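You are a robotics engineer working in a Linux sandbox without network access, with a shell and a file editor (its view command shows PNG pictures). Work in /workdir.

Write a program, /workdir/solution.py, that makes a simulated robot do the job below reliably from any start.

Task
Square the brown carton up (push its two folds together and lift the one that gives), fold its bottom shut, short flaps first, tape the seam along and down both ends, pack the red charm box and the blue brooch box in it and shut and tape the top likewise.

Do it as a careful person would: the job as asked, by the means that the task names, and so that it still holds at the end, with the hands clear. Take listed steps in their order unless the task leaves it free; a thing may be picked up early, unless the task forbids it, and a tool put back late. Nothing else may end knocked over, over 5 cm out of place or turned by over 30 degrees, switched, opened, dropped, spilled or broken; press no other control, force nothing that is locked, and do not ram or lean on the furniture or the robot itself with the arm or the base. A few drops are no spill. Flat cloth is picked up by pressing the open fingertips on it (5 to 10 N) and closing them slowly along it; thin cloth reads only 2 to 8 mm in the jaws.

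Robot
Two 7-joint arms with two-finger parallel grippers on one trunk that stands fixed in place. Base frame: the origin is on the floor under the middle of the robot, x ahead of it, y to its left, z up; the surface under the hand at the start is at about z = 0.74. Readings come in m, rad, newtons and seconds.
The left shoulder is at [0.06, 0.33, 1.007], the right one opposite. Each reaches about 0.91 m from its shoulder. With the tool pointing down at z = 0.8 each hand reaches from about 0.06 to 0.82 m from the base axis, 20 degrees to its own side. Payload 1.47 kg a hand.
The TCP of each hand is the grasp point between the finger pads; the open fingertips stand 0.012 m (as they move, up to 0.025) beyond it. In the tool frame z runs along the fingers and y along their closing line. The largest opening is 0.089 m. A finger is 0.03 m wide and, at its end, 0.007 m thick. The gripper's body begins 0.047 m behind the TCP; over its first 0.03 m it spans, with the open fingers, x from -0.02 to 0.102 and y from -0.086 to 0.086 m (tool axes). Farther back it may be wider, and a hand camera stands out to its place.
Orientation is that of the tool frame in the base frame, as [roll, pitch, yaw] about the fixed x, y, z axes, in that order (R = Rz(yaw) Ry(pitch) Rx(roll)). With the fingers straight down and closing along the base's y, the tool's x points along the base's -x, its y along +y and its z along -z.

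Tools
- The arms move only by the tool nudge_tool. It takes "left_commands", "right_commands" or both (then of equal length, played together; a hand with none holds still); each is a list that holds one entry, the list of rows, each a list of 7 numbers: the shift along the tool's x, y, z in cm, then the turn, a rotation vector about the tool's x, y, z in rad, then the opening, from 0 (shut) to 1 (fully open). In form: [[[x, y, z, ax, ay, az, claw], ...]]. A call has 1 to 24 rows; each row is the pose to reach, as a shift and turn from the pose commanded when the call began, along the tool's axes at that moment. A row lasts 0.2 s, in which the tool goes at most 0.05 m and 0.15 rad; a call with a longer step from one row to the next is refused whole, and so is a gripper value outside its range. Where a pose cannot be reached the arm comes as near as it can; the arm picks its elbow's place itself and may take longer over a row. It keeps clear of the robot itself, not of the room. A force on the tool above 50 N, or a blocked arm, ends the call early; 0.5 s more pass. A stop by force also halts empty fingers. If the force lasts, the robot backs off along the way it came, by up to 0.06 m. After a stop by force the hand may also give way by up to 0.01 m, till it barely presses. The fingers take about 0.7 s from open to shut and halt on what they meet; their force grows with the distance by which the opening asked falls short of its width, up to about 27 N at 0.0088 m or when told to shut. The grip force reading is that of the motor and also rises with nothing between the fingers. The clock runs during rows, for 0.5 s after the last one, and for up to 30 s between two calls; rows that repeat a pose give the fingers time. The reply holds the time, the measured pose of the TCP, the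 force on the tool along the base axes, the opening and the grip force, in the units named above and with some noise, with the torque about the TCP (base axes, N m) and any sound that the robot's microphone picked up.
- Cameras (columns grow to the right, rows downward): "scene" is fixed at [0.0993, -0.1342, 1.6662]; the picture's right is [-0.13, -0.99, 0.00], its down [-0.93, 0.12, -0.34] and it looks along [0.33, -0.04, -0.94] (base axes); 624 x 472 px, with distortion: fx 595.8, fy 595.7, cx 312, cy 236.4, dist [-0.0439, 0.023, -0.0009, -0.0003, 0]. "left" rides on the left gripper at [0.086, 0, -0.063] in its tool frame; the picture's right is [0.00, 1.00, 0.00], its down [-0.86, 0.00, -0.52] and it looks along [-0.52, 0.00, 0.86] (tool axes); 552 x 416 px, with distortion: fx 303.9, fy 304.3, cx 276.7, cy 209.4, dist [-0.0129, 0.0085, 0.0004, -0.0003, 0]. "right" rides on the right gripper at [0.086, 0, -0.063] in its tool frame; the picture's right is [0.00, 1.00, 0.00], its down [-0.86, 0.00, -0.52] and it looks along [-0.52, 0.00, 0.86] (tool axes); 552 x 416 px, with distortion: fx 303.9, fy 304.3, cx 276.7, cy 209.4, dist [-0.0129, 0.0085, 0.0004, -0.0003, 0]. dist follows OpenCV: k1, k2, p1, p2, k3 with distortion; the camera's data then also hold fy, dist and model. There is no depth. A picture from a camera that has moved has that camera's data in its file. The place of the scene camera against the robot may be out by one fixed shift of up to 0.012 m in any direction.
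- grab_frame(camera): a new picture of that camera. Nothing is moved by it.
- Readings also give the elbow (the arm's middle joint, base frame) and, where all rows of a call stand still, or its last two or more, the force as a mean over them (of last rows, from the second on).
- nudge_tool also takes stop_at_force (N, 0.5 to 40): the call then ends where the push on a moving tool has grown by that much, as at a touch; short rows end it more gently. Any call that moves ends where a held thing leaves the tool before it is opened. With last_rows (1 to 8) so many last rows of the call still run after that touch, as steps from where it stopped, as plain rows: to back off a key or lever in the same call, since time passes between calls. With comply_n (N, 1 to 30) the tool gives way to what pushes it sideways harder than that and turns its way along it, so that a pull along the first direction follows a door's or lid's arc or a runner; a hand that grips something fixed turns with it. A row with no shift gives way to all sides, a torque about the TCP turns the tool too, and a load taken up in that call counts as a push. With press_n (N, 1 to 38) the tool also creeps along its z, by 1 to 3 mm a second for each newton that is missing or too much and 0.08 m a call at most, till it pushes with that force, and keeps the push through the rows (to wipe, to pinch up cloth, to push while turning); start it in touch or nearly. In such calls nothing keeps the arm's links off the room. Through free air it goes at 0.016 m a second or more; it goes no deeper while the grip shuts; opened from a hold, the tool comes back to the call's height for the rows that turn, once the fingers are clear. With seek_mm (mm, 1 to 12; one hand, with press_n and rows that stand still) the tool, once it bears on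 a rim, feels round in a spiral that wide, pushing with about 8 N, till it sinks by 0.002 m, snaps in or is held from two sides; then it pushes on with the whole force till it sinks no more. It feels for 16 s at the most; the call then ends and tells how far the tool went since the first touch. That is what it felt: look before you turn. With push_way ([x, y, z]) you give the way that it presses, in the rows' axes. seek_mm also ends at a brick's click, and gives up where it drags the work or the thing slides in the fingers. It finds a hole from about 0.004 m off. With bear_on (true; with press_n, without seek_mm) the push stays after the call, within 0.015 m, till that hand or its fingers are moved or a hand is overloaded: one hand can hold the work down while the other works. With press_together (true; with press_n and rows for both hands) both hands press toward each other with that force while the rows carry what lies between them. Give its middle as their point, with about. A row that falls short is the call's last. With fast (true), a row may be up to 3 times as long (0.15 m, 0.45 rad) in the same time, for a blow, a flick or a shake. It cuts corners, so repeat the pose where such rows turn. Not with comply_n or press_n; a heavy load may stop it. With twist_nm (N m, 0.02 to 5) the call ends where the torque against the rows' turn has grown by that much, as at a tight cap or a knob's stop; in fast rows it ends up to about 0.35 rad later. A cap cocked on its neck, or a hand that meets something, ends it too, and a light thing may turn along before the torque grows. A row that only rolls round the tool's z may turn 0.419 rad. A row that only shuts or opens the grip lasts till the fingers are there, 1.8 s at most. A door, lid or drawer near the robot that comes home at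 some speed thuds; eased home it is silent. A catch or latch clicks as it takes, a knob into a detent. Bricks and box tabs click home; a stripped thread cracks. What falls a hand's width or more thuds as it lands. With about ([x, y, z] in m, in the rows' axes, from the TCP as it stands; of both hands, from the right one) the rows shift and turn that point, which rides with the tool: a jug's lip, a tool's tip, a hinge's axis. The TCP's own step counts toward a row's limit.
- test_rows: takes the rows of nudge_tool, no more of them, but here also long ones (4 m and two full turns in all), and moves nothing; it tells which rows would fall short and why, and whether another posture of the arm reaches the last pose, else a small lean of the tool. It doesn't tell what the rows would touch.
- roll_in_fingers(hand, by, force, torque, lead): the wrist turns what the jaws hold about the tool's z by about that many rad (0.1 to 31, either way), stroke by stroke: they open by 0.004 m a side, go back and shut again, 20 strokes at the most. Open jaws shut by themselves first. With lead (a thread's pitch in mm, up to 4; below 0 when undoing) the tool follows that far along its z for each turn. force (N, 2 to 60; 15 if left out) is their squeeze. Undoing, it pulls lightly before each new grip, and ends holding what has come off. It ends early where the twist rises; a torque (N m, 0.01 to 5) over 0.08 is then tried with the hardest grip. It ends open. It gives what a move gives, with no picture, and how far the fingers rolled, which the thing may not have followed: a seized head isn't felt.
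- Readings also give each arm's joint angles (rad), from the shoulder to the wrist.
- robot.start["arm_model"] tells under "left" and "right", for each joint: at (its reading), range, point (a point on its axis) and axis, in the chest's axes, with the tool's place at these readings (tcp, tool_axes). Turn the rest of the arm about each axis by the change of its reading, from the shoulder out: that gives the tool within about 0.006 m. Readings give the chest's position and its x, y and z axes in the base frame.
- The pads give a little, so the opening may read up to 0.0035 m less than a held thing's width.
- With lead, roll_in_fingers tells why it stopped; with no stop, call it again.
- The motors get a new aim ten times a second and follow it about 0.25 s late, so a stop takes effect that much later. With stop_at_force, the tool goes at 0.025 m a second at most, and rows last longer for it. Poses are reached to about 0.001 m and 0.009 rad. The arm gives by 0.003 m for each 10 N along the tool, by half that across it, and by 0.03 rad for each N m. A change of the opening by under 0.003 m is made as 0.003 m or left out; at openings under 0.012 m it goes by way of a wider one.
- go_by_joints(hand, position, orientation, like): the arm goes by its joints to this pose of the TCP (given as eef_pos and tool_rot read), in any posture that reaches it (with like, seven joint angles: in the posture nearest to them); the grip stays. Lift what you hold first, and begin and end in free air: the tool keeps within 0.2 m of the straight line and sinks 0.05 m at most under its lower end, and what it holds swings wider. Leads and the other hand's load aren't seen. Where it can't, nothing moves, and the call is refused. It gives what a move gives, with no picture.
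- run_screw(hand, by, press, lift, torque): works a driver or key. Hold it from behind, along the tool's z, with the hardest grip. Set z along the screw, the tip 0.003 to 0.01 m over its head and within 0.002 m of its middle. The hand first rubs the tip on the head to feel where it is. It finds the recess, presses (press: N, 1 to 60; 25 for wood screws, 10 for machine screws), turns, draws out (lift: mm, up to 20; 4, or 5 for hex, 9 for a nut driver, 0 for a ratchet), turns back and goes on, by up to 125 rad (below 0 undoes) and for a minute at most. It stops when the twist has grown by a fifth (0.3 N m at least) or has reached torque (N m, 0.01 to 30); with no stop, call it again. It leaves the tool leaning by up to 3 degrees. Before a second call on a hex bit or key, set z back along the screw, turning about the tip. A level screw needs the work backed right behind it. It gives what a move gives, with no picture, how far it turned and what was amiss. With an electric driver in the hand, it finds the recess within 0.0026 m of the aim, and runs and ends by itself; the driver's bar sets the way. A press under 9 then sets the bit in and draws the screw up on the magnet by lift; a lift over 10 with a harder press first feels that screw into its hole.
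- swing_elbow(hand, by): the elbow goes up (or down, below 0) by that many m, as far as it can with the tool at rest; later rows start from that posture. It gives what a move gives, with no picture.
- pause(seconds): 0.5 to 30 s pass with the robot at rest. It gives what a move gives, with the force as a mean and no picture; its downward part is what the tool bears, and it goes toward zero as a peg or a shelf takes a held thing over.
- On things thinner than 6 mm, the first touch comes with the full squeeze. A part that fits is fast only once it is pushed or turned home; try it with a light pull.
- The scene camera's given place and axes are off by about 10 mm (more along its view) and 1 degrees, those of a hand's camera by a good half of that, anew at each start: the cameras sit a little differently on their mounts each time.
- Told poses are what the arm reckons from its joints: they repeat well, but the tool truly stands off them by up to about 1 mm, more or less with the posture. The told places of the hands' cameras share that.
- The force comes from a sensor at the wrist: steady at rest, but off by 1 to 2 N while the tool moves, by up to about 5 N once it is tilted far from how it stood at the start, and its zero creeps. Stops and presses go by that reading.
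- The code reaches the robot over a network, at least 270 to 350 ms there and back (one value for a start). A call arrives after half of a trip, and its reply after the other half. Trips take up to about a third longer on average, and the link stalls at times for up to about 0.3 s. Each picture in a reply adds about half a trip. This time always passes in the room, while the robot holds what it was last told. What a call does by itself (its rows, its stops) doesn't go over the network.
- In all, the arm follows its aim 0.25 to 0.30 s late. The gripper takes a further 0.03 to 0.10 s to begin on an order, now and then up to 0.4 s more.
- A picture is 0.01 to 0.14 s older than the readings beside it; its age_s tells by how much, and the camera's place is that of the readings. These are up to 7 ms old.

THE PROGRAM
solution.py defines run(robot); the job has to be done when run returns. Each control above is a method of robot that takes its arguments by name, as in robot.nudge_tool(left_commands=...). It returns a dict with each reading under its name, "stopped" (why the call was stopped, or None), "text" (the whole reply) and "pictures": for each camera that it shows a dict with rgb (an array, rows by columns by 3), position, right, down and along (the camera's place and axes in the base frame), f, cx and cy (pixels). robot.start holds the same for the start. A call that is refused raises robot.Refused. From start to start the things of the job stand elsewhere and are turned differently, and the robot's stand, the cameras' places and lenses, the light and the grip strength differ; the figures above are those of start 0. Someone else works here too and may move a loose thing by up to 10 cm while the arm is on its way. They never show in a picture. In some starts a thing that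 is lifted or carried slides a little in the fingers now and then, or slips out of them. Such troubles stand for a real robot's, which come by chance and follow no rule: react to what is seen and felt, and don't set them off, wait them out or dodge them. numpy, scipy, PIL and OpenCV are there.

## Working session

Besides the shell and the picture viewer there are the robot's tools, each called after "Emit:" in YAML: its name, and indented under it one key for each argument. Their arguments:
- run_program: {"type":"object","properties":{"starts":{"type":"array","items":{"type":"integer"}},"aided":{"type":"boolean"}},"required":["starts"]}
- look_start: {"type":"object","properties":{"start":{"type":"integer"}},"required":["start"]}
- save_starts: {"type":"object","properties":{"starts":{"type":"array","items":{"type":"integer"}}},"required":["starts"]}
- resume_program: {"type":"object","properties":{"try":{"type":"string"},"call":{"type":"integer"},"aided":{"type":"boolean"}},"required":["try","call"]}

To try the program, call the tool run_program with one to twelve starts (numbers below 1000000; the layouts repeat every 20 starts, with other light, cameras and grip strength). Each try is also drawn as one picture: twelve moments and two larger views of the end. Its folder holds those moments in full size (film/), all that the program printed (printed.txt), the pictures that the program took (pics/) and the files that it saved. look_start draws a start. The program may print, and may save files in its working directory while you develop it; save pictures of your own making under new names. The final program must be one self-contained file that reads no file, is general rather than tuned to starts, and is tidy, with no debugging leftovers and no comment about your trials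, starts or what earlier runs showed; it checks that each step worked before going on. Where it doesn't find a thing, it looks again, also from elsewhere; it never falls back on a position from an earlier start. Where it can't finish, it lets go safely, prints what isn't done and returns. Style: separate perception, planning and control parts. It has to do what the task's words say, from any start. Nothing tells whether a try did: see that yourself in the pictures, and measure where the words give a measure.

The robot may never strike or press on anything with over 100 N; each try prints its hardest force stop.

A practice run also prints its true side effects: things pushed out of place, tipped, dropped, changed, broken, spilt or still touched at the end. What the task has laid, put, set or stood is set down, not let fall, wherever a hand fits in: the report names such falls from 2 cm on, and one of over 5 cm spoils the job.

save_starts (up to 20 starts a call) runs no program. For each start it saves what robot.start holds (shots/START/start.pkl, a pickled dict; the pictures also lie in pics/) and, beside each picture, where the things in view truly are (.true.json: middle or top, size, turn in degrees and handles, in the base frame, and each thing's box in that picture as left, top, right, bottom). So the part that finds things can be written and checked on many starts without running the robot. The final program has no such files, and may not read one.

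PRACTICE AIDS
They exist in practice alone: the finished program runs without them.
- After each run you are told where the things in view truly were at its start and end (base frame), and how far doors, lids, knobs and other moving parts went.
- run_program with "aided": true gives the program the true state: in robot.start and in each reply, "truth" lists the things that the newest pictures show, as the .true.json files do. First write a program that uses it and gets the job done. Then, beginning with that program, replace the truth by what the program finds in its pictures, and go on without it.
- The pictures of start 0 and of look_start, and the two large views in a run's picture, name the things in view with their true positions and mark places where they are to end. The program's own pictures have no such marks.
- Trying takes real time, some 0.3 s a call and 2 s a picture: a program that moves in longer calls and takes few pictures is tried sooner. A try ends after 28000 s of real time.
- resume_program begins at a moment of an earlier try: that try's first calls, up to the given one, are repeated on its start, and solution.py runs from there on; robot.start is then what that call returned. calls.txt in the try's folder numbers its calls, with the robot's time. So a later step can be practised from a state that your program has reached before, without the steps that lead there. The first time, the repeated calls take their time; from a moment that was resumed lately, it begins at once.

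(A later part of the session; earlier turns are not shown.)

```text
truly, at the end (base frame, m): brown carton middle [0.566, -0.126, 0.792], turned 159.0 degrees; brown carton right top flap middle [0.528, -0.027, 0.839], turned to 90.0 degrees (shut 90.0, open 0.0); brown carton back top flap middle [0.602, -0.016, 0.843], turned to 90.3 degrees (shut 90.0, open 0.0); brown carton right wall middle [0.491, -0.014, 0.792], turned to 87.4 degrees (shut 90.0, open 0.0); brown carton front top flap middle [0.58, -0.09, 0.843], turned to 90.3 degrees (shut 90.0, open 0.0)
truly, parts that move: brown carton back bottom flap turns from 90 (shut) to 0 (open) degrees: 0 at the start, -2.7 to 90.3 on the way, 90.1 at the end; brown carton front bottom flap turns from 90 (shut) to 0 (open) degrees: 0 at the start, -1.5 to 90.5 on the way, 90.1 at the end; brown carton back wall turns from 90 (shut) to 0 (open) degrees: 178 at the start, 45 to 178 on the way, 92.6 at the end; brown carton left bottom flap turns from 90 (shut) to 0 (open) degrees: 0 at the start, 0 to 119.4 on the way, 89.7 at the end; brown carton left wall turns from 90 (shut) to 0 (open) degrees: 2 at the start, 2 to 135 on the way, 87.4 at the end; brown carton back top flap turns from 90 (shut) to 0 (open) degrees: 0 at the start, -2.2 to 90.3 on the way, 90.3 at the end; brown carton front top flap turns from 90 (shut) to 0 (open) degrees: 0 at the start, -1.7 to 90.3 on the way, 90.3 at the end; brown carton left top flap turns from 90 (shut) to 0 (open) degrees: 0 at the start, 0 to 130.1 on the way, 90 at the end
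Could not pack the blue box yet: the left arm did not get through: stopped (left hand): the held thing left the tool; the commande
end #710 t=1266 real 2448

start 204: the program ran to its end; ended at 1228 s after 684 calls; force stops 0; side effects: order charms was dropped, not set down; order brooch was dropped, not set down; tape gun was dropped, not set down; picture: runs/097_start204/film.png
truly, at the start (base frame, m): brown carton middle [0.495, -0.067, 0.742], turned 13.0 degrees; red charm box middle [0.659, 0.211, 0.755], turned -99.0 degrees; brown carton inside top [0.505, -0.111, 0.818], turned 13.0 degrees; blue brooch box middle [0.507, 0.159, 0.757], turned -141.0 degrees; brown carton left bottom flap middle [0.485, -0.157, 0.748], turned to 0.0 degrees (shut 90.0, open 0.0); brown carton front bottom flap middle [0.515, -0.154, 0.742], turned to 0.0 degrees (shut 90.0, open 0.0); brown carton left wall middle [0.466, -0.074, 0.748], turned to 2.0 degrees (shut 90.0, open 0.0); brown carton front top flap middle [0.475, 0.019, 0.742], turned to 0.0 degrees (shut 90.0, open 0.0); brown carton left top flap middle [0.447, 0.009, 0.748], turned to 0.0 degrees (shut 90.0, open 0.0); brown carton back top flap middle [0.621, 0.053, 0.751], turned to 0.0 degrees (shut 90.0, open 0.0); red tape gun middle [0.591, -0.352, 0.769], turned 9.0 degrees; brown carton right top flap middle [0.651, 0.056, 0.744], turned to -0.0 degrees (shut 90.0, open 0.0); brown carton back bottom flap middle [0.661, -0.12, 0.751], turned to 0.0 degrees (shut 90.0, open 0.0); brown carton back wall middle [0.641, -0.033, 0.751], turned to 178.0 degrees (shut 90.0, open 0.0)
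truly, at the end (base frame, m): brown carton middle [0.586, 0.054, 0.792], turned -18.0 degrees; brown carton left top flap middle [0.501, 0.003, 0.839], turned to 90.0 degrees (shut 90.0, open 0.0)
truly, parts that move: brown carton left bottom flap turns from 90 (shut) to 0 (open) degrees: 0 at the start, 0 to 131.6 on the way, 89.8 at the end; brown carton front bottom flap turns from 90 (shut) to 0 (open) degrees: 0 at the start, -2.3 to 90.3 on the way, 90 at the end; brown carton left wall turns from 90 (shut) to 0 (open) degrees: 2 at the start, 2 to 135 on the way, 87.5 at the end; brown carton front top flap turns from 90 (shut) to 0 (open) degrees: 0 at the start, -2.3 to 90.3 on the way, 90.3 at the end; brown carton left top flap turns from 90 (shut) to 0 (open) degrees: 0 at the start, 0 to 129 on the way, 90 at the end; brown carton back top flap turns from 90 (shut) to 0 (open) degrees: 0 at the start, -1.7 to 90.3 on the way, 90.3 at the end; brown carton right top flap turns from 90 (shut) to 0 (open) degrees: -0 at the start, -0 to 127.8 on the way, 90 at the end; brown carton back bottom flap turns from 90 (shut) to 0 (open) degrees: 0 at the start, 0 to 90.7 on the way, 90 at the end
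end #684 t=1226 real 2329

start 206: the program ran to its end; ended at 449 s after 248 calls; force stops 0; side effects: none; picture: runs/097_start206/film.png
truly, at the start (base frame, m): brown carton middle [0.494, -0.018, 0.742], turned -98.0 degrees; red charm box middle [0.604, 0.224, 0.755], turned 6.0 degrees; brown carton inside top [0.45, -0.012, 0.818], turned -98.0 degrees; blue brooch box middle [0.35, 0.183, 0.757], turned -128.0 degrees; brown carton back wall middle [0.474, -0.167, 0.751], turned to 178.0 degrees (shut 90.0, open 0.0); brown carton back bottom flap middle [0.386, -0.155, 0.751], turned to 0.0 degrees (shut 90.0, open 0.0); brown carton back top flap middle [0.562, -0.178, 0.751], turned to 0.0 degrees (shut 90.0, open 0.0); brown carton front bottom flap middle [0.406, -0.006, 0.742], turned to 0.0 degrees (shut 90.0, open 0.0); red tape gun middle [0.499, -0.37, 0.769], turned 9.0 degrees; brown carton left bottom flap middle [0.414, 0.023, 0.748], turned to 0.0 degrees (shut 90.0, open 0.0); brown carton left wall middle [0.498, 0.012, 0.748], turned to 2.0 degrees (shut 90.0, open 0.0); brown carton front top flap middle [0.582, -0.03, 0.742], turned to 0.0 degrees (shut 90.0, open 0.0); brown carton left top flap middle [0.582, 0.0, 0.748], turned to 0.0 degrees (shut 90.0, open 0.0); carton leaflet middle [0.784, -0.069, 0.873], turned -86.0 degrees
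truly, at the end (base frame, m): brown carton middle [0.414, 0.116, 0.866], turned -180.0 degrees; red charm box middle [0.687, 0.27, 0.755], turned 94.0 degrees; brown carton inside top [0.415, 0.039, 0.911], turned -180.0 degrees; blue brooch box middle [0.35, 0.183, 0.757], turned -128.0 degrees; brown carton front bottom flap middle [0.414, 0.089, 0.944], turned to 44.9 degrees (shut 90.0, open 0.0); brown carton right bottom flap middle [0.343, 0.037, 0.914], turned to 88.6 degrees (shut 90.0, open 0.0); brown carton back bottom flap middle [0.41, -0.008, 0.941], turned to 52.0 degrees (shut 90.0, open 0.0); brown carton left bottom flap middle [0.481, 0.041, 0.914], turned to 88.4 degrees (shut 90.0, open 0.0); brown carton right wall middle [0.305, 0.038, 0.866], turned to 87.9 degrees (shut 90.0, open 0.0); brown carton left wall middle [0.519, 0.04, 0.866], turned to 87.9 degrees (shut 90.0, open 0.0); brown carton back wall middle [0.41, -0.038, 0.866], turned to 92.1 degrees (shut 90.0, open 0.0); brown carton front top flap middle [0.414, 0.115, 0.778], turned to 1.4 degrees (shut 90.0, open 0.0)
truly, parts that move: brown carton back wall turns from 90 (shut) to 0 (open) degrees: 178 at the start, 45 to 178 on the way, 92.1 at the end; brown carton back bottom flap turns from 90 (shut) to 0 (open) degrees: 0 at the start, -1.5 to 90.7 on the way, 52 at the end; brown carton back top flap turns from 90 (shut) to 0 (open) degrees: 0 at the start, -1.1 to 0.4 on the way, -0.2 at the end; brown carton front bottom flap turns from 90 (shut) to 0 (open) degrees: 0 at the start, -2.3 to 90.3 on the way, 44.9 at the end; brown carton left bottom flap turns from 90 (shut) to 0 (open) degrees: 0 at the start, 0 to 127.3 on the way, 88.4 at the end; brown carton left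 wall turns from 90 (shut) to 0 (open) degrees: 2 at the start, 2 to 135 on the way, 87.9 at the end; brown carton front top flap turns from 90 (shut) to 0 (open) degrees: 0 at the start, 0 to 2.6 on the way, 1.4 at the end; brown carton left top flap turns from 90 (shut) to 0 (open) degrees: 0 at the start, 0 to 1.3 on the way, 1.3 at the end
Could not tape the bottom yet: the hands have no room at the tape gun
Could not tape the bottom yet: the hands have no room at the tape gun
Could not tape the bottom yet: the hands have no room at the tape gun
Could not tape the bottom yet: the hands have no room at the tape gun
end #248 t=422 real 772

start 208: the program ran to its end; ended at 1323 s after 752 calls; force stops 0; side effects: order charms was dropped, not set down; picture: runs/097_start208/film.png
truly, at the start (base frame, m): brown carton middle [0.466, -0.007, 0.742], turned -120.0 degrees; red charm box middle [0.63, 0.189, 0.755], turned -105.0 degrees; brown carton inside top [0.428, 0.016, 0.818], turned -120.0 degrees; blue brooch box middle [0.429, 0.218, 0.757], turned -57.0 degrees; brown carton back wall middle [0.39, -0.136, 0.751], turned to 178.0 degrees (shut 90.0, open 0.0); brown carton back top flap middle [0.467, -0.181, 0.751], turned to 0.0 degrees (shut 90.0, open 0.0); brown carton left wall middle [0.482, 0.019, 0.748], turned to 2.0 degrees (shut 90.0, open 0.0); brown carton front top flap middle [0.543, -0.052, 0.742], turned to 0.0 degrees (shut 90.0, open 0.0); brown carton left top flap middle [0.555, -0.024, 0.748], turned to 0.0 degrees (shut 90.0, open 0.0); brown carton back bottom flap middle [0.314, -0.091, 0.751], turned to 0.0 degrees (shut 90.0, open 0.0); brown carton front bottom flap middle [0.39, 0.038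, 0.742], turned to 0.0 degrees (shut 90.0, open 0.0); brown carton left bottom flap middle [0.408, 0.062, 0.748], turned to 0.0 degrees (shut 90.0, open 0.0); carton leaflet middle [0.754, -0.138, 0.873], turned -90.0 degrees; red tape gun middle [0.451, -0.38, 0.769], turned 4.0 degrees
truly, at the end (base frame, m): brown carton middle [0.427, -0.04, 0.792], turned 43.0 degrees; red tape gun middle [0.448, -0.38, 0.769], turned 6.0 degrees; brown carton left top flap middle [0.43, -0.14, 0.839], turned to 90.0 degrees (shut 90.0, open 0.0)
truly, parts that move: brown carton back wall turns from 90 (shut) to 0 (open) degrees: 178 at the start, 45 to 178 on the way, 92.6 at the end; brown carton back top flap turns from 90 (shut) to 0 (open) degrees: 0 at the start, -2.2 to 90.3 on the way, 90.2 at the end; brown carton left wall turns from 90 (shut) to 0 (open) degrees: 2 at the start, 2 to 135 on the way, 87.4 at the end; brown carton front top flap turns from 90 (shut) to 0 (open) degrees: 0 at the start, -0.9 to 90.7 on the way, 90.3 at the end; brown carton left top flap turns from 90 (shut) to 0 (open) degrees: 0 at the start, 0 to 129.4 on the way, 90 at the end; brown carton back bottom flap turns from 90 (shut) to 0 (open) degrees: 0 at the start, -0.1 to 90.3 on the way, 90 at the end; brown carton front bottom flap turns from 90 (shut) to 0 (open) degrees: 0 at the start, -2.2 to 90.7 on the way, 90.1 at the end; brown carton left bottom flap turns from 90 (shut) to 0 (open) degrees: 0 at the start, 0 to 138 on the way, 89.9 at the end
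Could not tape the bottom yet: the tape gun had slid in the fingers
Could not put the tape gun back yet: an arm fell short of its aim
end #752 t=1321 real 2627

start 210: the program ran to its end; ended at 1210 s after 689 calls; force stops 0; side effects: order brooch was dropped, not set down; blue brooch box was let fall 19 cm into its place; picture: runs/097_start210/film.png
truly, at the start (base frame, m): brown carton middle [0.574, -0.146, 0.742], turned -86.0 degrees; red charm box middle [0.607, 0.099, 0.755], turned -118.0 degrees; brown carton inside top [0.53, -0.149, 0.818], turned -86.0 degrees; blue brooch box middle [0.48, 0.111, 0.757], turned -8.0 degrees; brown carton back bottom flap middle [0.498, -0.302, 0.751], turned to 0.0 degrees (shut 90.0, open 0.0); brown carton front bottom flap middle [0.486, -0.153, 0.742], turned to 0.0 degrees (shut 90.0, open 0.0); brown carton left bottom flap middle [0.487, -0.122, 0.748], turned to 0.0 degrees (shut 90.0, open 0.0); brown carton back wall middle [0.586, -0.295, 0.751], turned to 178.0 degrees (shut 90.0, open 0.0); brown carton left wall middle [0.572, -0.116, 0.748], turned to 2.0 degrees (shut 90.0, open 0.0); brown carton left top flap middle [0.657, -0.109, 0.748], turned to 0.0 degrees (shut 90.0, open 0.0); brown carton back top flap middle [0.675, -0.288, 0.751], turned to 0.0 degrees (shut 90.0, open 0.0); brown carton front top flap middle [0.663, -0.139, 0.742], turned to 0.0 degrees (shut 90.0, open 0.0); red tape gun middle [0.559, -0.473, 0.769], turned 6.0 degrees
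truly, at the end (base frame, m): brown carton middle [0.472, -0.032, 0.792], turned -8.0 degrees; red charm box middle [0.499, -0.125, 0.762], turned 126.0 degrees; blue brooch box middle [0.466, -0.089, 0.783], turned -135.0 degrees; brown carton front top flap middle [0.472, -0.032, 0.881], turned to 0.5 degrees (shut 90.0, open 0.0); brown carton left top flap middle [0.359, -0.093, 0.877], turned to 0.7 degrees (shut 90.0, open 0.0); brown carton right top flap middle [0.57, -0.123, 0.877], turned to 0.0 degrees (shut 90.0, open 0.0); brown carton back top flap middle [0.456, -0.185, 0.881], turned to -0.1 degrees (shut 90.0, open 0.0)
truly, parts that move: brown carton back bottom flap turns from 90 (shut) to 0 (open) degrees: 0 at the start, -2.3 to 90.3 on the way, 90.2 at the end; brown carton front bottom flap turns from 90 (shut) to 0 (open) degrees: 0 at the start, -0.1 to 90.7 on the way, 90.2 at the end; brown carton left bottom flap turns from 90 (shut) to 0 (open) degrees: 0 at the start, 0 to 129.9 on the way, 89.9 at the end; brown carton back wall turns from 90 (shut) to 0 (open) degrees: 178 at the start, 45 to 178 on the way, 92.6 at the end; brown carton left wall turns from 90 (shut) to 0 (open) degrees: 2 at the start, 2 to 135 on the way, 87.4 at the end; brown carton left top flap turns from 90 (shut) to 0 (open) degrees: 0 at the start, 0 to 0.7 on the way, 0.7 at the end; brown carton back top flap turns from 90 (shut) to 0 (open) degrees: 0 at the start, -2.4 to 1.8 on the way, -0.1 at the end; brown carton front top flap turns from 90 (shut) to 0 (open) degrees: 0 at the start, -0.3 to 1.3 on the way, 0.5 at the end
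Could not pack the red box yet: the left arm did not get through: stopped (left hand): the held thing left the tool; the commanded
Could not pack the blue box yet: the blue box was not found
Could not pack the blue box yet: the blue box was not found
Could not pack the blue box yet: the blue box was not found
Could not pack the blue box yet: the blue box was not found
end #689 t=1204 real 2044

start 211: the program ran to its end; ended at 1402 s after 772 calls; force stops 0; side effects: tape gun was dropped, not set down; order charms was dropped, not set down; order brooch was dropped, not set down; picture: runs/097_start211/film.png
truly, at the start (base frame, m): brown carton middle [0.494, 0.012, 0.742], turned -84.0 degrees; red charm box middle [0.572, 0.202, 0.755], turned -132.0 degrees; brown carton inside top [0.45, 0.007, 0.818], turned -84.0 degrees; blue brooch box middle [0.422, 0.249, 0.757], turned -45.0 degrees; brown carton back bottom flap middle [0.422, -0.147, 0.751], turned to 0.0 degrees (shut 90.0, open 0.0); brown carton back wall middle [0.51, -0.138, 0.751], turned to 178.0 degrees (shut 90.0, open 0.0); brown carton front bottom flap middle [0.406, 0.002, 0.742], turned to 0.0 degrees (shut 90.0, open 0.0); brown carton left bottom flap middle [0.407, 0.033, 0.748], turned to 0.0 degrees (shut 90.0, open 0.0); brown carton left wall middle [0.491, 0.041, 0.748], turned to 2.0 degrees (shut 90.0, open 0.0); brown carton back top flap middle [0.598, -0.128, 0.751], turned to 0.0 degrees (shut 90.0, open 0.0); brown carton front top flap middle [0.583, 0.021, 0.742], turned to 0.0 degrees (shut 90.0, open 0.0); brown carton left top flap middle [0.576, 0.05, 0.748], turned to 0.0 degrees (shut 90.0, open 0.0); red tape gun middle [0.566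, -0.346, 0.769], turned 11.0 degrees; carton leaflet middle [0.839, -0.028, 0.873], turned -84.0 degrees
truly, at the end (base frame, m): brown carton middle [0.541, -0.185, 0.792], turned 153.0 degrees; red charm box middle [0.611, -0.123, 0.762], turned -157.0 degrees; brown carton inside top [0.575, -0.116, 0.748], turned 153.0 degrees; blue brooch box middle [0.524, -0.113, 0.764], turned -152.0 degrees; brown carton front top flap middle [0.553, -0.161, 0.871], turned to 43.8 degrees (shut 90.0, open 0.0)
truly, parts that move: brown carton back bottom flap turns from 90 (shut) to 0 (open) degrees: 0 at the start, -2.4 to 90.7 on the way, 90.1 at the end; brown carton back wall turns from 90 (shut) to 0 (open) degrees: 178 at the start, 45 to 178 on the way, 92.6 at the end; brown carton front bottom flap turns from 90 (shut) to 0 (open) degrees: 0 at the start, -0.1 to 90.3 on the way, 90.1 at the end; brown carton left bottom flap turns from 90 (shut) to 0 (open) degrees: 0 at the start, 0 to 136.7 on the way, 89.8 at the end; brown carton left wall turns from 90 (shut) to 0 (open) degrees: 2 at the start, 2 to 135 on the way, 87.4 at the end; brown carton back top flap turns from 90 (shut) to 0 (open) degrees: 0 at the start, -2.3 to 90.3 on the way, 49.5 at the end; brown carton front top flap turns from 90 (shut) to 0 (open) degrees: 0 at the start, -1.9 to 90.3 on the way, 43.8 at the end; brown carton left top flap turns from 90 (shut) to 0 (open) degrees: 0 at the start, 0 to 128.3 on the way, 88.6 at the end
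Could not tape the top yet: the tape gun was not found
Could not tape the top yet: the hands have no room at the tape gun
Could not tape the top yet: the hands have no room at the tape gun
Could not tape the top yet: the hands have no room at the tape gun
end #772 t=1376 real 2479

start 213: the program ran to its end; ended at 921 s after 550 calls; force stops 0; side effects: none; picture: runs/097_start213/film.png
truly, at the start (base frame, m): brown carton middle [0.456, -0.121, 0.742], turned -80.0 degrees; red charm box middle [0.556, 0.121, 0.755], turned 121.0 degrees; brown carton inside top [0.412, -0.129, 0.818], turned -80.0 degrees; blue brooch box middle [0.359, 0.096, 0.757], turned 169.0 degrees; brown carton back wall middle [0.482, -0.269, 0.751], turned to 178.0 degrees (shut 90.0, open 0.0); brown carton back top flap middle [0.57, -0.253, 0.751], turned to 0.0 degrees (shut 90.0, open 0.0); brown carton back bottom flap middle [0.395, -0.285, 0.751], turned to 0.0 degrees (shut 90.0, open 0.0); red tape gun middle [0.468, -0.461, 0.769], turned 3.0 degrees; brown carton left top flap middle [0.534, -0.077, 0.748], turned to 0.0 degrees (shut 90.0, open 0.0); brown carton left wall middle [0.45, -0.092, 0.748], turned to 2.0 degrees (shut 90.0, open 0.0); brown carton front top flap middle [0.543, -0.106, 0.742], turned to 0.0 degrees (shut 90.0, open 0.0); brown carton front bottom flap middle [0.368, -0.137, 0.742], turned to 0.0 degrees (shut 90.0, open 0.0); brown carton left bottom flap middle [0.367, -0.107, 0.748], turned to 0.0 degrees (shut 90.0, open 0.0); carton leaflet middle [0.752, -0.096, 0.873], turned -88.0 degrees
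truly, at the end (base frame, m): brown carton middle [0.379, -0.034, 0.866], turned -136.0 degrees; red charm box middle [0.556, 0.121, 0.755], turned 121.0 degrees; brown carton inside top [0.432, -0.089, 0.911], turned -136.0 degrees; blue brooch box middle [0.359, 0.096, 0.757], turned 169.0 degrees; brown carton front bottom flap middle [0.405, -0.062, 0.917], turned to 90.2 degrees (shut 90.0, open 0.0); brown carton left bottom flap middle [0.478, -0.043, 0.913], turned to 89.9 degrees (shut 90.0, open 0.0); brown carton left wall middle [0.507, -0.017, 0.866], turned to 87.4 degrees (shut 90.0, open 0.0); brown carton back bottom flap middle [0.454, -0.122, 0.917], turned to 90.2 degrees (shut 90.0, open 0.0); brown carton right bottom flap middle [0.382, -0.141, 0.913], turned to 89.9 degrees (shut 90.0, open 0.0); red tape gun middle [0.522, -0.612, 0.786], turned 5.0 degrees; brown carton front top flap middle [0.379, -0.035, 0.778], turned to 1.0 degrees (shut 90.0, open 0.0); brown carton right wall middle [0.353, -0.166, 0.866], turned to 87.4 degrees (shut 90.0, open 0.0); brown carton back wall middle [0.481, -0.149, 0.866], turned to 92.6 degrees (shut 90.0, open 0.0)
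truly, parts that move: brown carton back wall turns from 90 (shut) to 0 (open) degrees: 178 at the start, 45 to 178 on the way, 92.6 at the end; brown carton back top flap turns from 90 (shut) to 0 (open) degrees: 0 at the start, -0.2 to 2.3 on the way, 0.4 at the end; brown carton back bottom flap turns from 90 (shut) to 0 (open) degrees: 0 at the start, -2.3 to 90.3 on the way, 90.2 at the end; brown carton left top flap turns from 90 (shut) to 0 (open) degrees: 0 at the start, 0 to 0 on the way, 0 at the end; brown carton left wall turns from 90 (shut) to 0 (open) degrees: 2 at the start, 2 to 135 on the way, 87.4 at the end; brown carton front top flap turns from 90 (shut) to 0 (open) degrees: 0 at the start, -1.4 to 1.3 on the way, 1 at the end; brown carton front bottom flap turns from 90 (shut) to 0 (open) degrees: 0 at the start, -0.2 to 90.7 on the way, 90.2 at the end; brown carton left bottom flap turns from 90 (shut) to 0 (open) degrees: 0 at the start, 0 to 128 on the way, 89.9 at the end
Could not put the tape gun back yet: the tape gun was not found
Could not put the tape gun back yet: the tape gun was not found
Could not put the tape gun back yet: the tape gun was not found
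Could not put the tape gun back yet: the tape gun was not found
Could not put the tape gun back yet: the tape gun was not found
end #550 t=915 real 1549

start 215: the program ran to its end; ended at 1357 s after 789 calls; force stops 0; side effects: none; picture: runs/097_start215/film.png
truly, at the start (base frame, m): brown carton middle [0.447, -0.182, 0.742], turned -95.0 degrees; red charm box middle [0.649, 0.037, 0.755], turned -127.0 degrees; brown carton inside top [0.403, -0.179, 0.818], turned -95.0 degrees; blue brooch box middle [0.405, 0.05, 0.757], turned 0.0 degrees; brown carton back wall middle [0.435, -0.332, 0.751], turned to 178.0 degrees (shut 90.0, open 0.0); brown carton back top flap middle [0.523, -0.339, 0.751], turned to 0.0 degrees (shut 90.0, open 0.0); brown carton back bottom flap middle [0.346, -0.324, 0.751], turned to 0.0 degrees (shut 90.0, open 0.0); red tape gun middle [0.463, -0.548, 0.769], turned 4.0 degrees; brown carton front top flap middle [0.536, -0.19, 0.742], turned to 0.0 degrees (shut 90.0, open 0.0); brown carton left wall middle [0.45, -0.152, 0.748], turned to 2.0 degrees (shut 90.0, open 0.0); brown carton front bottom flap middle [0.359, -0.175, 0.742], turned to 0.0 degrees (shut 90.0, open 0.0); brown carton left top flap middle [0.535, -0.16, 0.748], turned to 0.0 degrees (shut 90.0, open 0.0); brown carton left bottom flap middle [0.365, -0.145, 0.748], turned to 0.0 degrees (shut 90.0, open 0.0); carton leaflet middle [0.757, -0.269, 0.873], turned -91.0 degrees
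truly, at the end (base frame, m): brown carton middle [0.544, -0.217, 0.792], turned -148.0 degrees; brown carton back top flap middle [0.477, -0.123, 0.843], turned to 90.3 degrees (shut 90.0, open 0.0); brown carton back wall middle [0.456, -0.09, 0.792], turned to 92.6 degrees (shut 90.0, open 0.0); red tape gun middle [0.46, -0.55, 0.769], turned 6.0 degrees; brown carton right top flap middle [0.441, -0.189, 0.839], turned to 90.0 degrees (shut 90.0, open 0.0); brown carton left top flap middle [0.559, -0.118, 0.839], turned to 90.0 degrees (shut 90.0, open 0.0); brown carton front top flap middle [0.523, -0.184, 0.843], turned to 90.3 degrees (shut 90.0, open 0.0)
truly, parts that move: brown carton back wall turns from 90 (shut) to 0 (open) degrees: 178 at the start, 45 to 178 on the way, 92.6 at the end; brown carton back top flap turns from 90 (shut) to 0 (open) degrees: 0 at the start, -0.2 to 90.3 on the way, 90.3 at the end; brown carton back bottom flap turns from 90 (shut) to 0 (open) degrees: 0 at the start, -0.2 to 90.3 on the way, 90.1 at the end; brown carton front top flap turns from 90 (shut) to 0 (open) degrees: 0 at the start, -2.2 to 90.3 on the way, 90.3 at the end; brown carton left wall turns from 90 (shut) to 0 (open) degrees: 2 at the start, 2 to 135 on the way, 87.4 at the end; brown carton front bottom flap turns from 90 (shut) to 0 (open) degrees: 0 at the start, -2.4 to 90.7 on the way, 90 at the end; brown carton left top flap turns from 90 (shut) to 0 (open) degrees: 0 at the start, 0 to 126.6 on the way, 90 at the end; brown carton left bottom flap turns from 90 (shut) to 0 (open) degrees: 0 at the start, 0 to 127.1 on the way, 89.7 at the end
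Could not tape the top yet: the tape gun had slid in the fingers
end #789 t=1357 real 2591

start 218: the program ran to its end; ended at 588 s after 326 calls; force stops 0; side effects: none; picture: runs/097_start218/film.png
truly, at the start (base frame, m): brown carton middle [0.56, -0.093, 0.742], turned -97.0 degrees; red charm box middle [0.704, 0.07, 0.755], turned 66.0 degrees; brown carton inside top [0.516, -0.088, 0.818], turned -97.0 degrees; blue brooch box middle [0.557, 0.104, 0.757], turned -14.0 degrees; brown carton back bottom flap middle [0.454, -0.231, 0.751], turned to 0.0 degrees (shut 90.0, open 0.0); brown carton back wall middle [0.542, -0.242, 0.751], turned to 178.0 degrees (shut 90.0, open 0.0); brown carton front bottom flap middle [0.472, -0.082, 0.742], turned to 0.0 degrees (shut 90.0, open 0.0); brown carton back top flap middle [0.63, -0.252, 0.751], turned to 0.0 degrees (shut 90.0, open 0.0); brown carton left bottom flap middle [0.479, -0.053, 0.748], turned to 0.0 degrees (shut 90.0, open 0.0); brown carton left wall middle [0.564, -0.063, 0.748], turned to 2.0 degrees (shut 90.0, open 0.0); red tape gun middle [0.55, -0.457, 0.769], turned -2.0 degrees; brown carton front top flap middle [0.648, -0.104, 0.742], turned to 0.0 degrees (shut 90.0, open 0.0); brown carton left top flap middle [0.648, -0.073, 0.748], turned to 0.0 degrees (shut 90.0, open 0.0)
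truly, at the end (base frame, m): brown carton middle [0.53, 0.023, 0.866], turned 166.0 degrees; red charm box middle [0.8, 0.14, 0.755], turned 83.0 degrees; brown carton inside top [0.512, -0.052, 0.911], turned 166.0 degrees; blue brooch box middle [0.471, 0.18, 0.757], turned -97.0 degrees; brown carton front bottom flap middle [0.523, -0.007, 0.941], turned to 52.1 degrees (shut 90.0, open 0.0); brown carton right bottom flap middle [0.442, -0.036, 0.914], turned to 88.6 degrees (shut 90.0, open 0.0); brown carton back bottom flap middle [0.494, -0.099, 0.944], turned to 45.0 degrees (shut 90.0, open 0.0); brown carton right wall middle [0.405, -0.025, 0.866], turned to 87.5 degrees (shut 90.0, open 0.0); brown carton left bottom flap middle [0.576, -0.066, 0.914], turned to 88.7 degrees (shut 90.0, open 0.0); brown carton back wall middle [0.487, -0.125, 0.866], turned to 92.5 degrees (shut 90.0, open 0.0); brown carton right top flap middle [0.405, -0.025, 0.782], turned to 0.1 degrees (shut 90.0, open 0.0); brown carton left wall middle [0.612, -0.077, 0.866], turned to 87.5 degrees (shut 90.0, open 0.0); brown carton front top flap middle [0.53, 0.022, 0.778], turned to 0.1 degrees (shut 90.0, open 0.0)
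truly, parts that move: brown carton back bottom flap turns from 90 (shut) to 0 (open) degrees: 0 at the start, -2.2 to 90.3 on the way, 45 at the end; brown carton back wall turns from 90 (shut) to 0 (open) degrees: 178 at the start, 45 to 178 on the way, 92.5 at the end; brown carton front bottom flap turns from 90 (shut) to 0 (open) degrees: 0 at the start, -0.9 to 90.7 on the way, 52.1 at the end; brown carton back top flap turns from 90 (shut) to 0 (open) degrees: 0 at the start, 0 to 1.8 on the way, 0.9 at the end; brown carton left bottom flap turns from 90 (shut) to 0 (open) degrees: 0 at the start, 0 to 138 on the way, 88.7 at the end; brown carton left wall turns from 90 (shut) to 0 (open) degrees: 2 at the start, 2 to 135 on the way, 87.5 at the end; brown carton front top flap turns from 90 (shut) to 0 (open) degrees: 0 at the start, -1 to 0.4 on the way, 0.1 at the end; brown carton left top flap turns from 90 (shut) to 0 (open) degrees: 0 at the start, 0 to 0.2 on the way, 0.2 at the end
Could not tape the bottom yet: the hands have no room at the tape gun
Could not tape the bottom yet: the hands have no room at the tape gun
Could not tape the bottom yet: the hands have no room at the tape gun
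Could not tape the bottom yet: the hands have no room at the tape gun
end #326 t=573 real 1020
```

```bash
cd /workdir && ls && wc -l src/*.py && ls runs | tail -30
```

```text
bak
dev
exp
pics
runs
shots
solution.py
src
start0
view
   165 src/10_geometry.py
   129 src/20_robot_model.py
   393 src/25_things.py
   174 src/30_views.py
   259 src/35_finding.py
    92 src/40_watching.py
   185 src/50_motion_planning.py
   293 src/55_skills.py
   311 src/60_tactics.py
   136 src/70_hands.py
    81 src/75_mover.py
   143 src/78_worker.py
    51 src/79_taper.py
   456 src/80_job.py
     2 src/90_run.py
  2870 total
094_start145
094_start146
094_start147
094_start148
094_start149
095_start150
095_start151
095_start152
095_start153
095_start154
095_start155
095_start157
095_start159
095_start160
095_start161
095_start163
095_start164
096_start160
097_start200
097_start201
097_start202
097_start203
097_start204
097_start206
097_start208
097_start210
097_start211
097_start213
097_start215
097_start218
```

```bash
cd /workdir && cat src/*.py > solution.py && python3 -c "import ast;ast.parse(open('solution.py').read())" && mkdir -p bak/src_098 && cp src/*.py bak/src_098/ && cp solution.py bak/solution_098.py && cat exp/drops.py && cat dev/mk.py
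```

```text
def PRE_(job,R):
    rng=np.random.default_rng(int(abs(np.asarray(R.start['pictures']['scene']['rgb'],float).sum()))%100000 if 'scene' in R.start.get('pictures',{}) else 1)
    H,M=job.hands,job.mover; st=dict(leg=0,want=-1,count=None)
    TN={'tape gun':'red tape gun','red box':'red charm box','blue box':'blue brooch box'}
    at0=job.attempt
    def attempt(name,step):
        st.update(leg=0,want=int(rng.integers(2)) if name.startswith('tape') else 0 if name.startswith('pack') else -1,count=None)
        return at0(name,step)
    type(job).attempt=lambda s,*a:attempt(*a)
    ro0=M.routes
    def routes(goals,order):
        r=ro0(goals,order)
        for side in r or ():
            if side in job.held:
                n=int(np.ceil(np.abs(np.diff([H.joints(side),*r[side]],axis=0)).max(1)/LOADED_STRIDE).sum())
                if st['leg']==st['want']: st.update(count=int(rng.integers(n))+1,of=n); st['k']=st['count']
                st['leg']+=1
        return r
    M.routes=routes
    def go(**a):
        rep=Proxy_.__getattr__(R,'go_by_joints')(**a); side=a['hand']
        if st['count'] and side in job.held and not rep['stopped']:
            st['count']-=1
            if not st['count']:
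                g=H.aim[side].grip; o=min(1.0,rep[side+'_opening']/JAW_SPAN+0.14); H.note(rep); th=job.in_hand(side)
                rep=dict(R.nudge_tool(**{side+'_commands':[[[0,0,0,0,0,0,o]]*5]}))
                rep=dict(R.nudge_tool(**{side+'_commands':[[[0,0,0,0,0,0,g]]]})); rep['stopped']='TESTDROP held thing left'
                print('   #%d DROP %s leg %d hop %d/%d at %s'%(R.n,th.name,st['want'],st['k'],st['of'],th.blocks()[0].centre))
        return rep
    R.go_by_joints=go
    rc0=job.recover; cnt=[20]
    def recover():
        cnt[0]+=1; save_(job,cnt[0]); print('   #%d saved %d'%(R.n,cnt[0])); return rc0()
    type(job).recover=lambda s:recover()
    p0=G_['print']
    G_['print']=lambda *a:p0('   '+a[0],*a[1:]) if 'TESTDROP' in str(a[0]) else p0(*a)
# usage: mk.py [from=run:k] [end=k] [verb=a,b] [exp=file] [retry=1]
import sys,glob,base64,zlib,pickletools
a=dict(x.split('=') for x in sys.argv[1:]); st=''
src=''.join(open(f).read() for f in sorted(glob.glob('/workdir/src/[1-8]*.py')))+open('/workdir/dev/harness.py').read()
if 'from' in a:
    g={'__name__':'__main__'}; exec(src,g); st=[]
    for f in a['from'].split(','):
        r,k=f.split(':'); d=sorted(glob.glob('/workdir/runs/%s*'%r))[0]; b=open(glob.glob(d+'/**/state_%02d.pkl'%int(k),recursive=True)[0],'rb').read(); st.append(base64.b64encode(zlib.compress(b)).decode())
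        print('resume',d.split('/')[-1],'call',g['loads_'](b)['n'])
src+='STATE_=%r\nEND_=%s\nVERB_=%r\nRETRY_=%s\n'%(st,a.get('end',99),a['verb'].split(',') if 'verb' in a else [],a.get('retry',0))
if 'exp' in a: src+=open(a['exp']).read()
open('/workdir/solution.py','w').write(src); compile(src,'s','exec')
```

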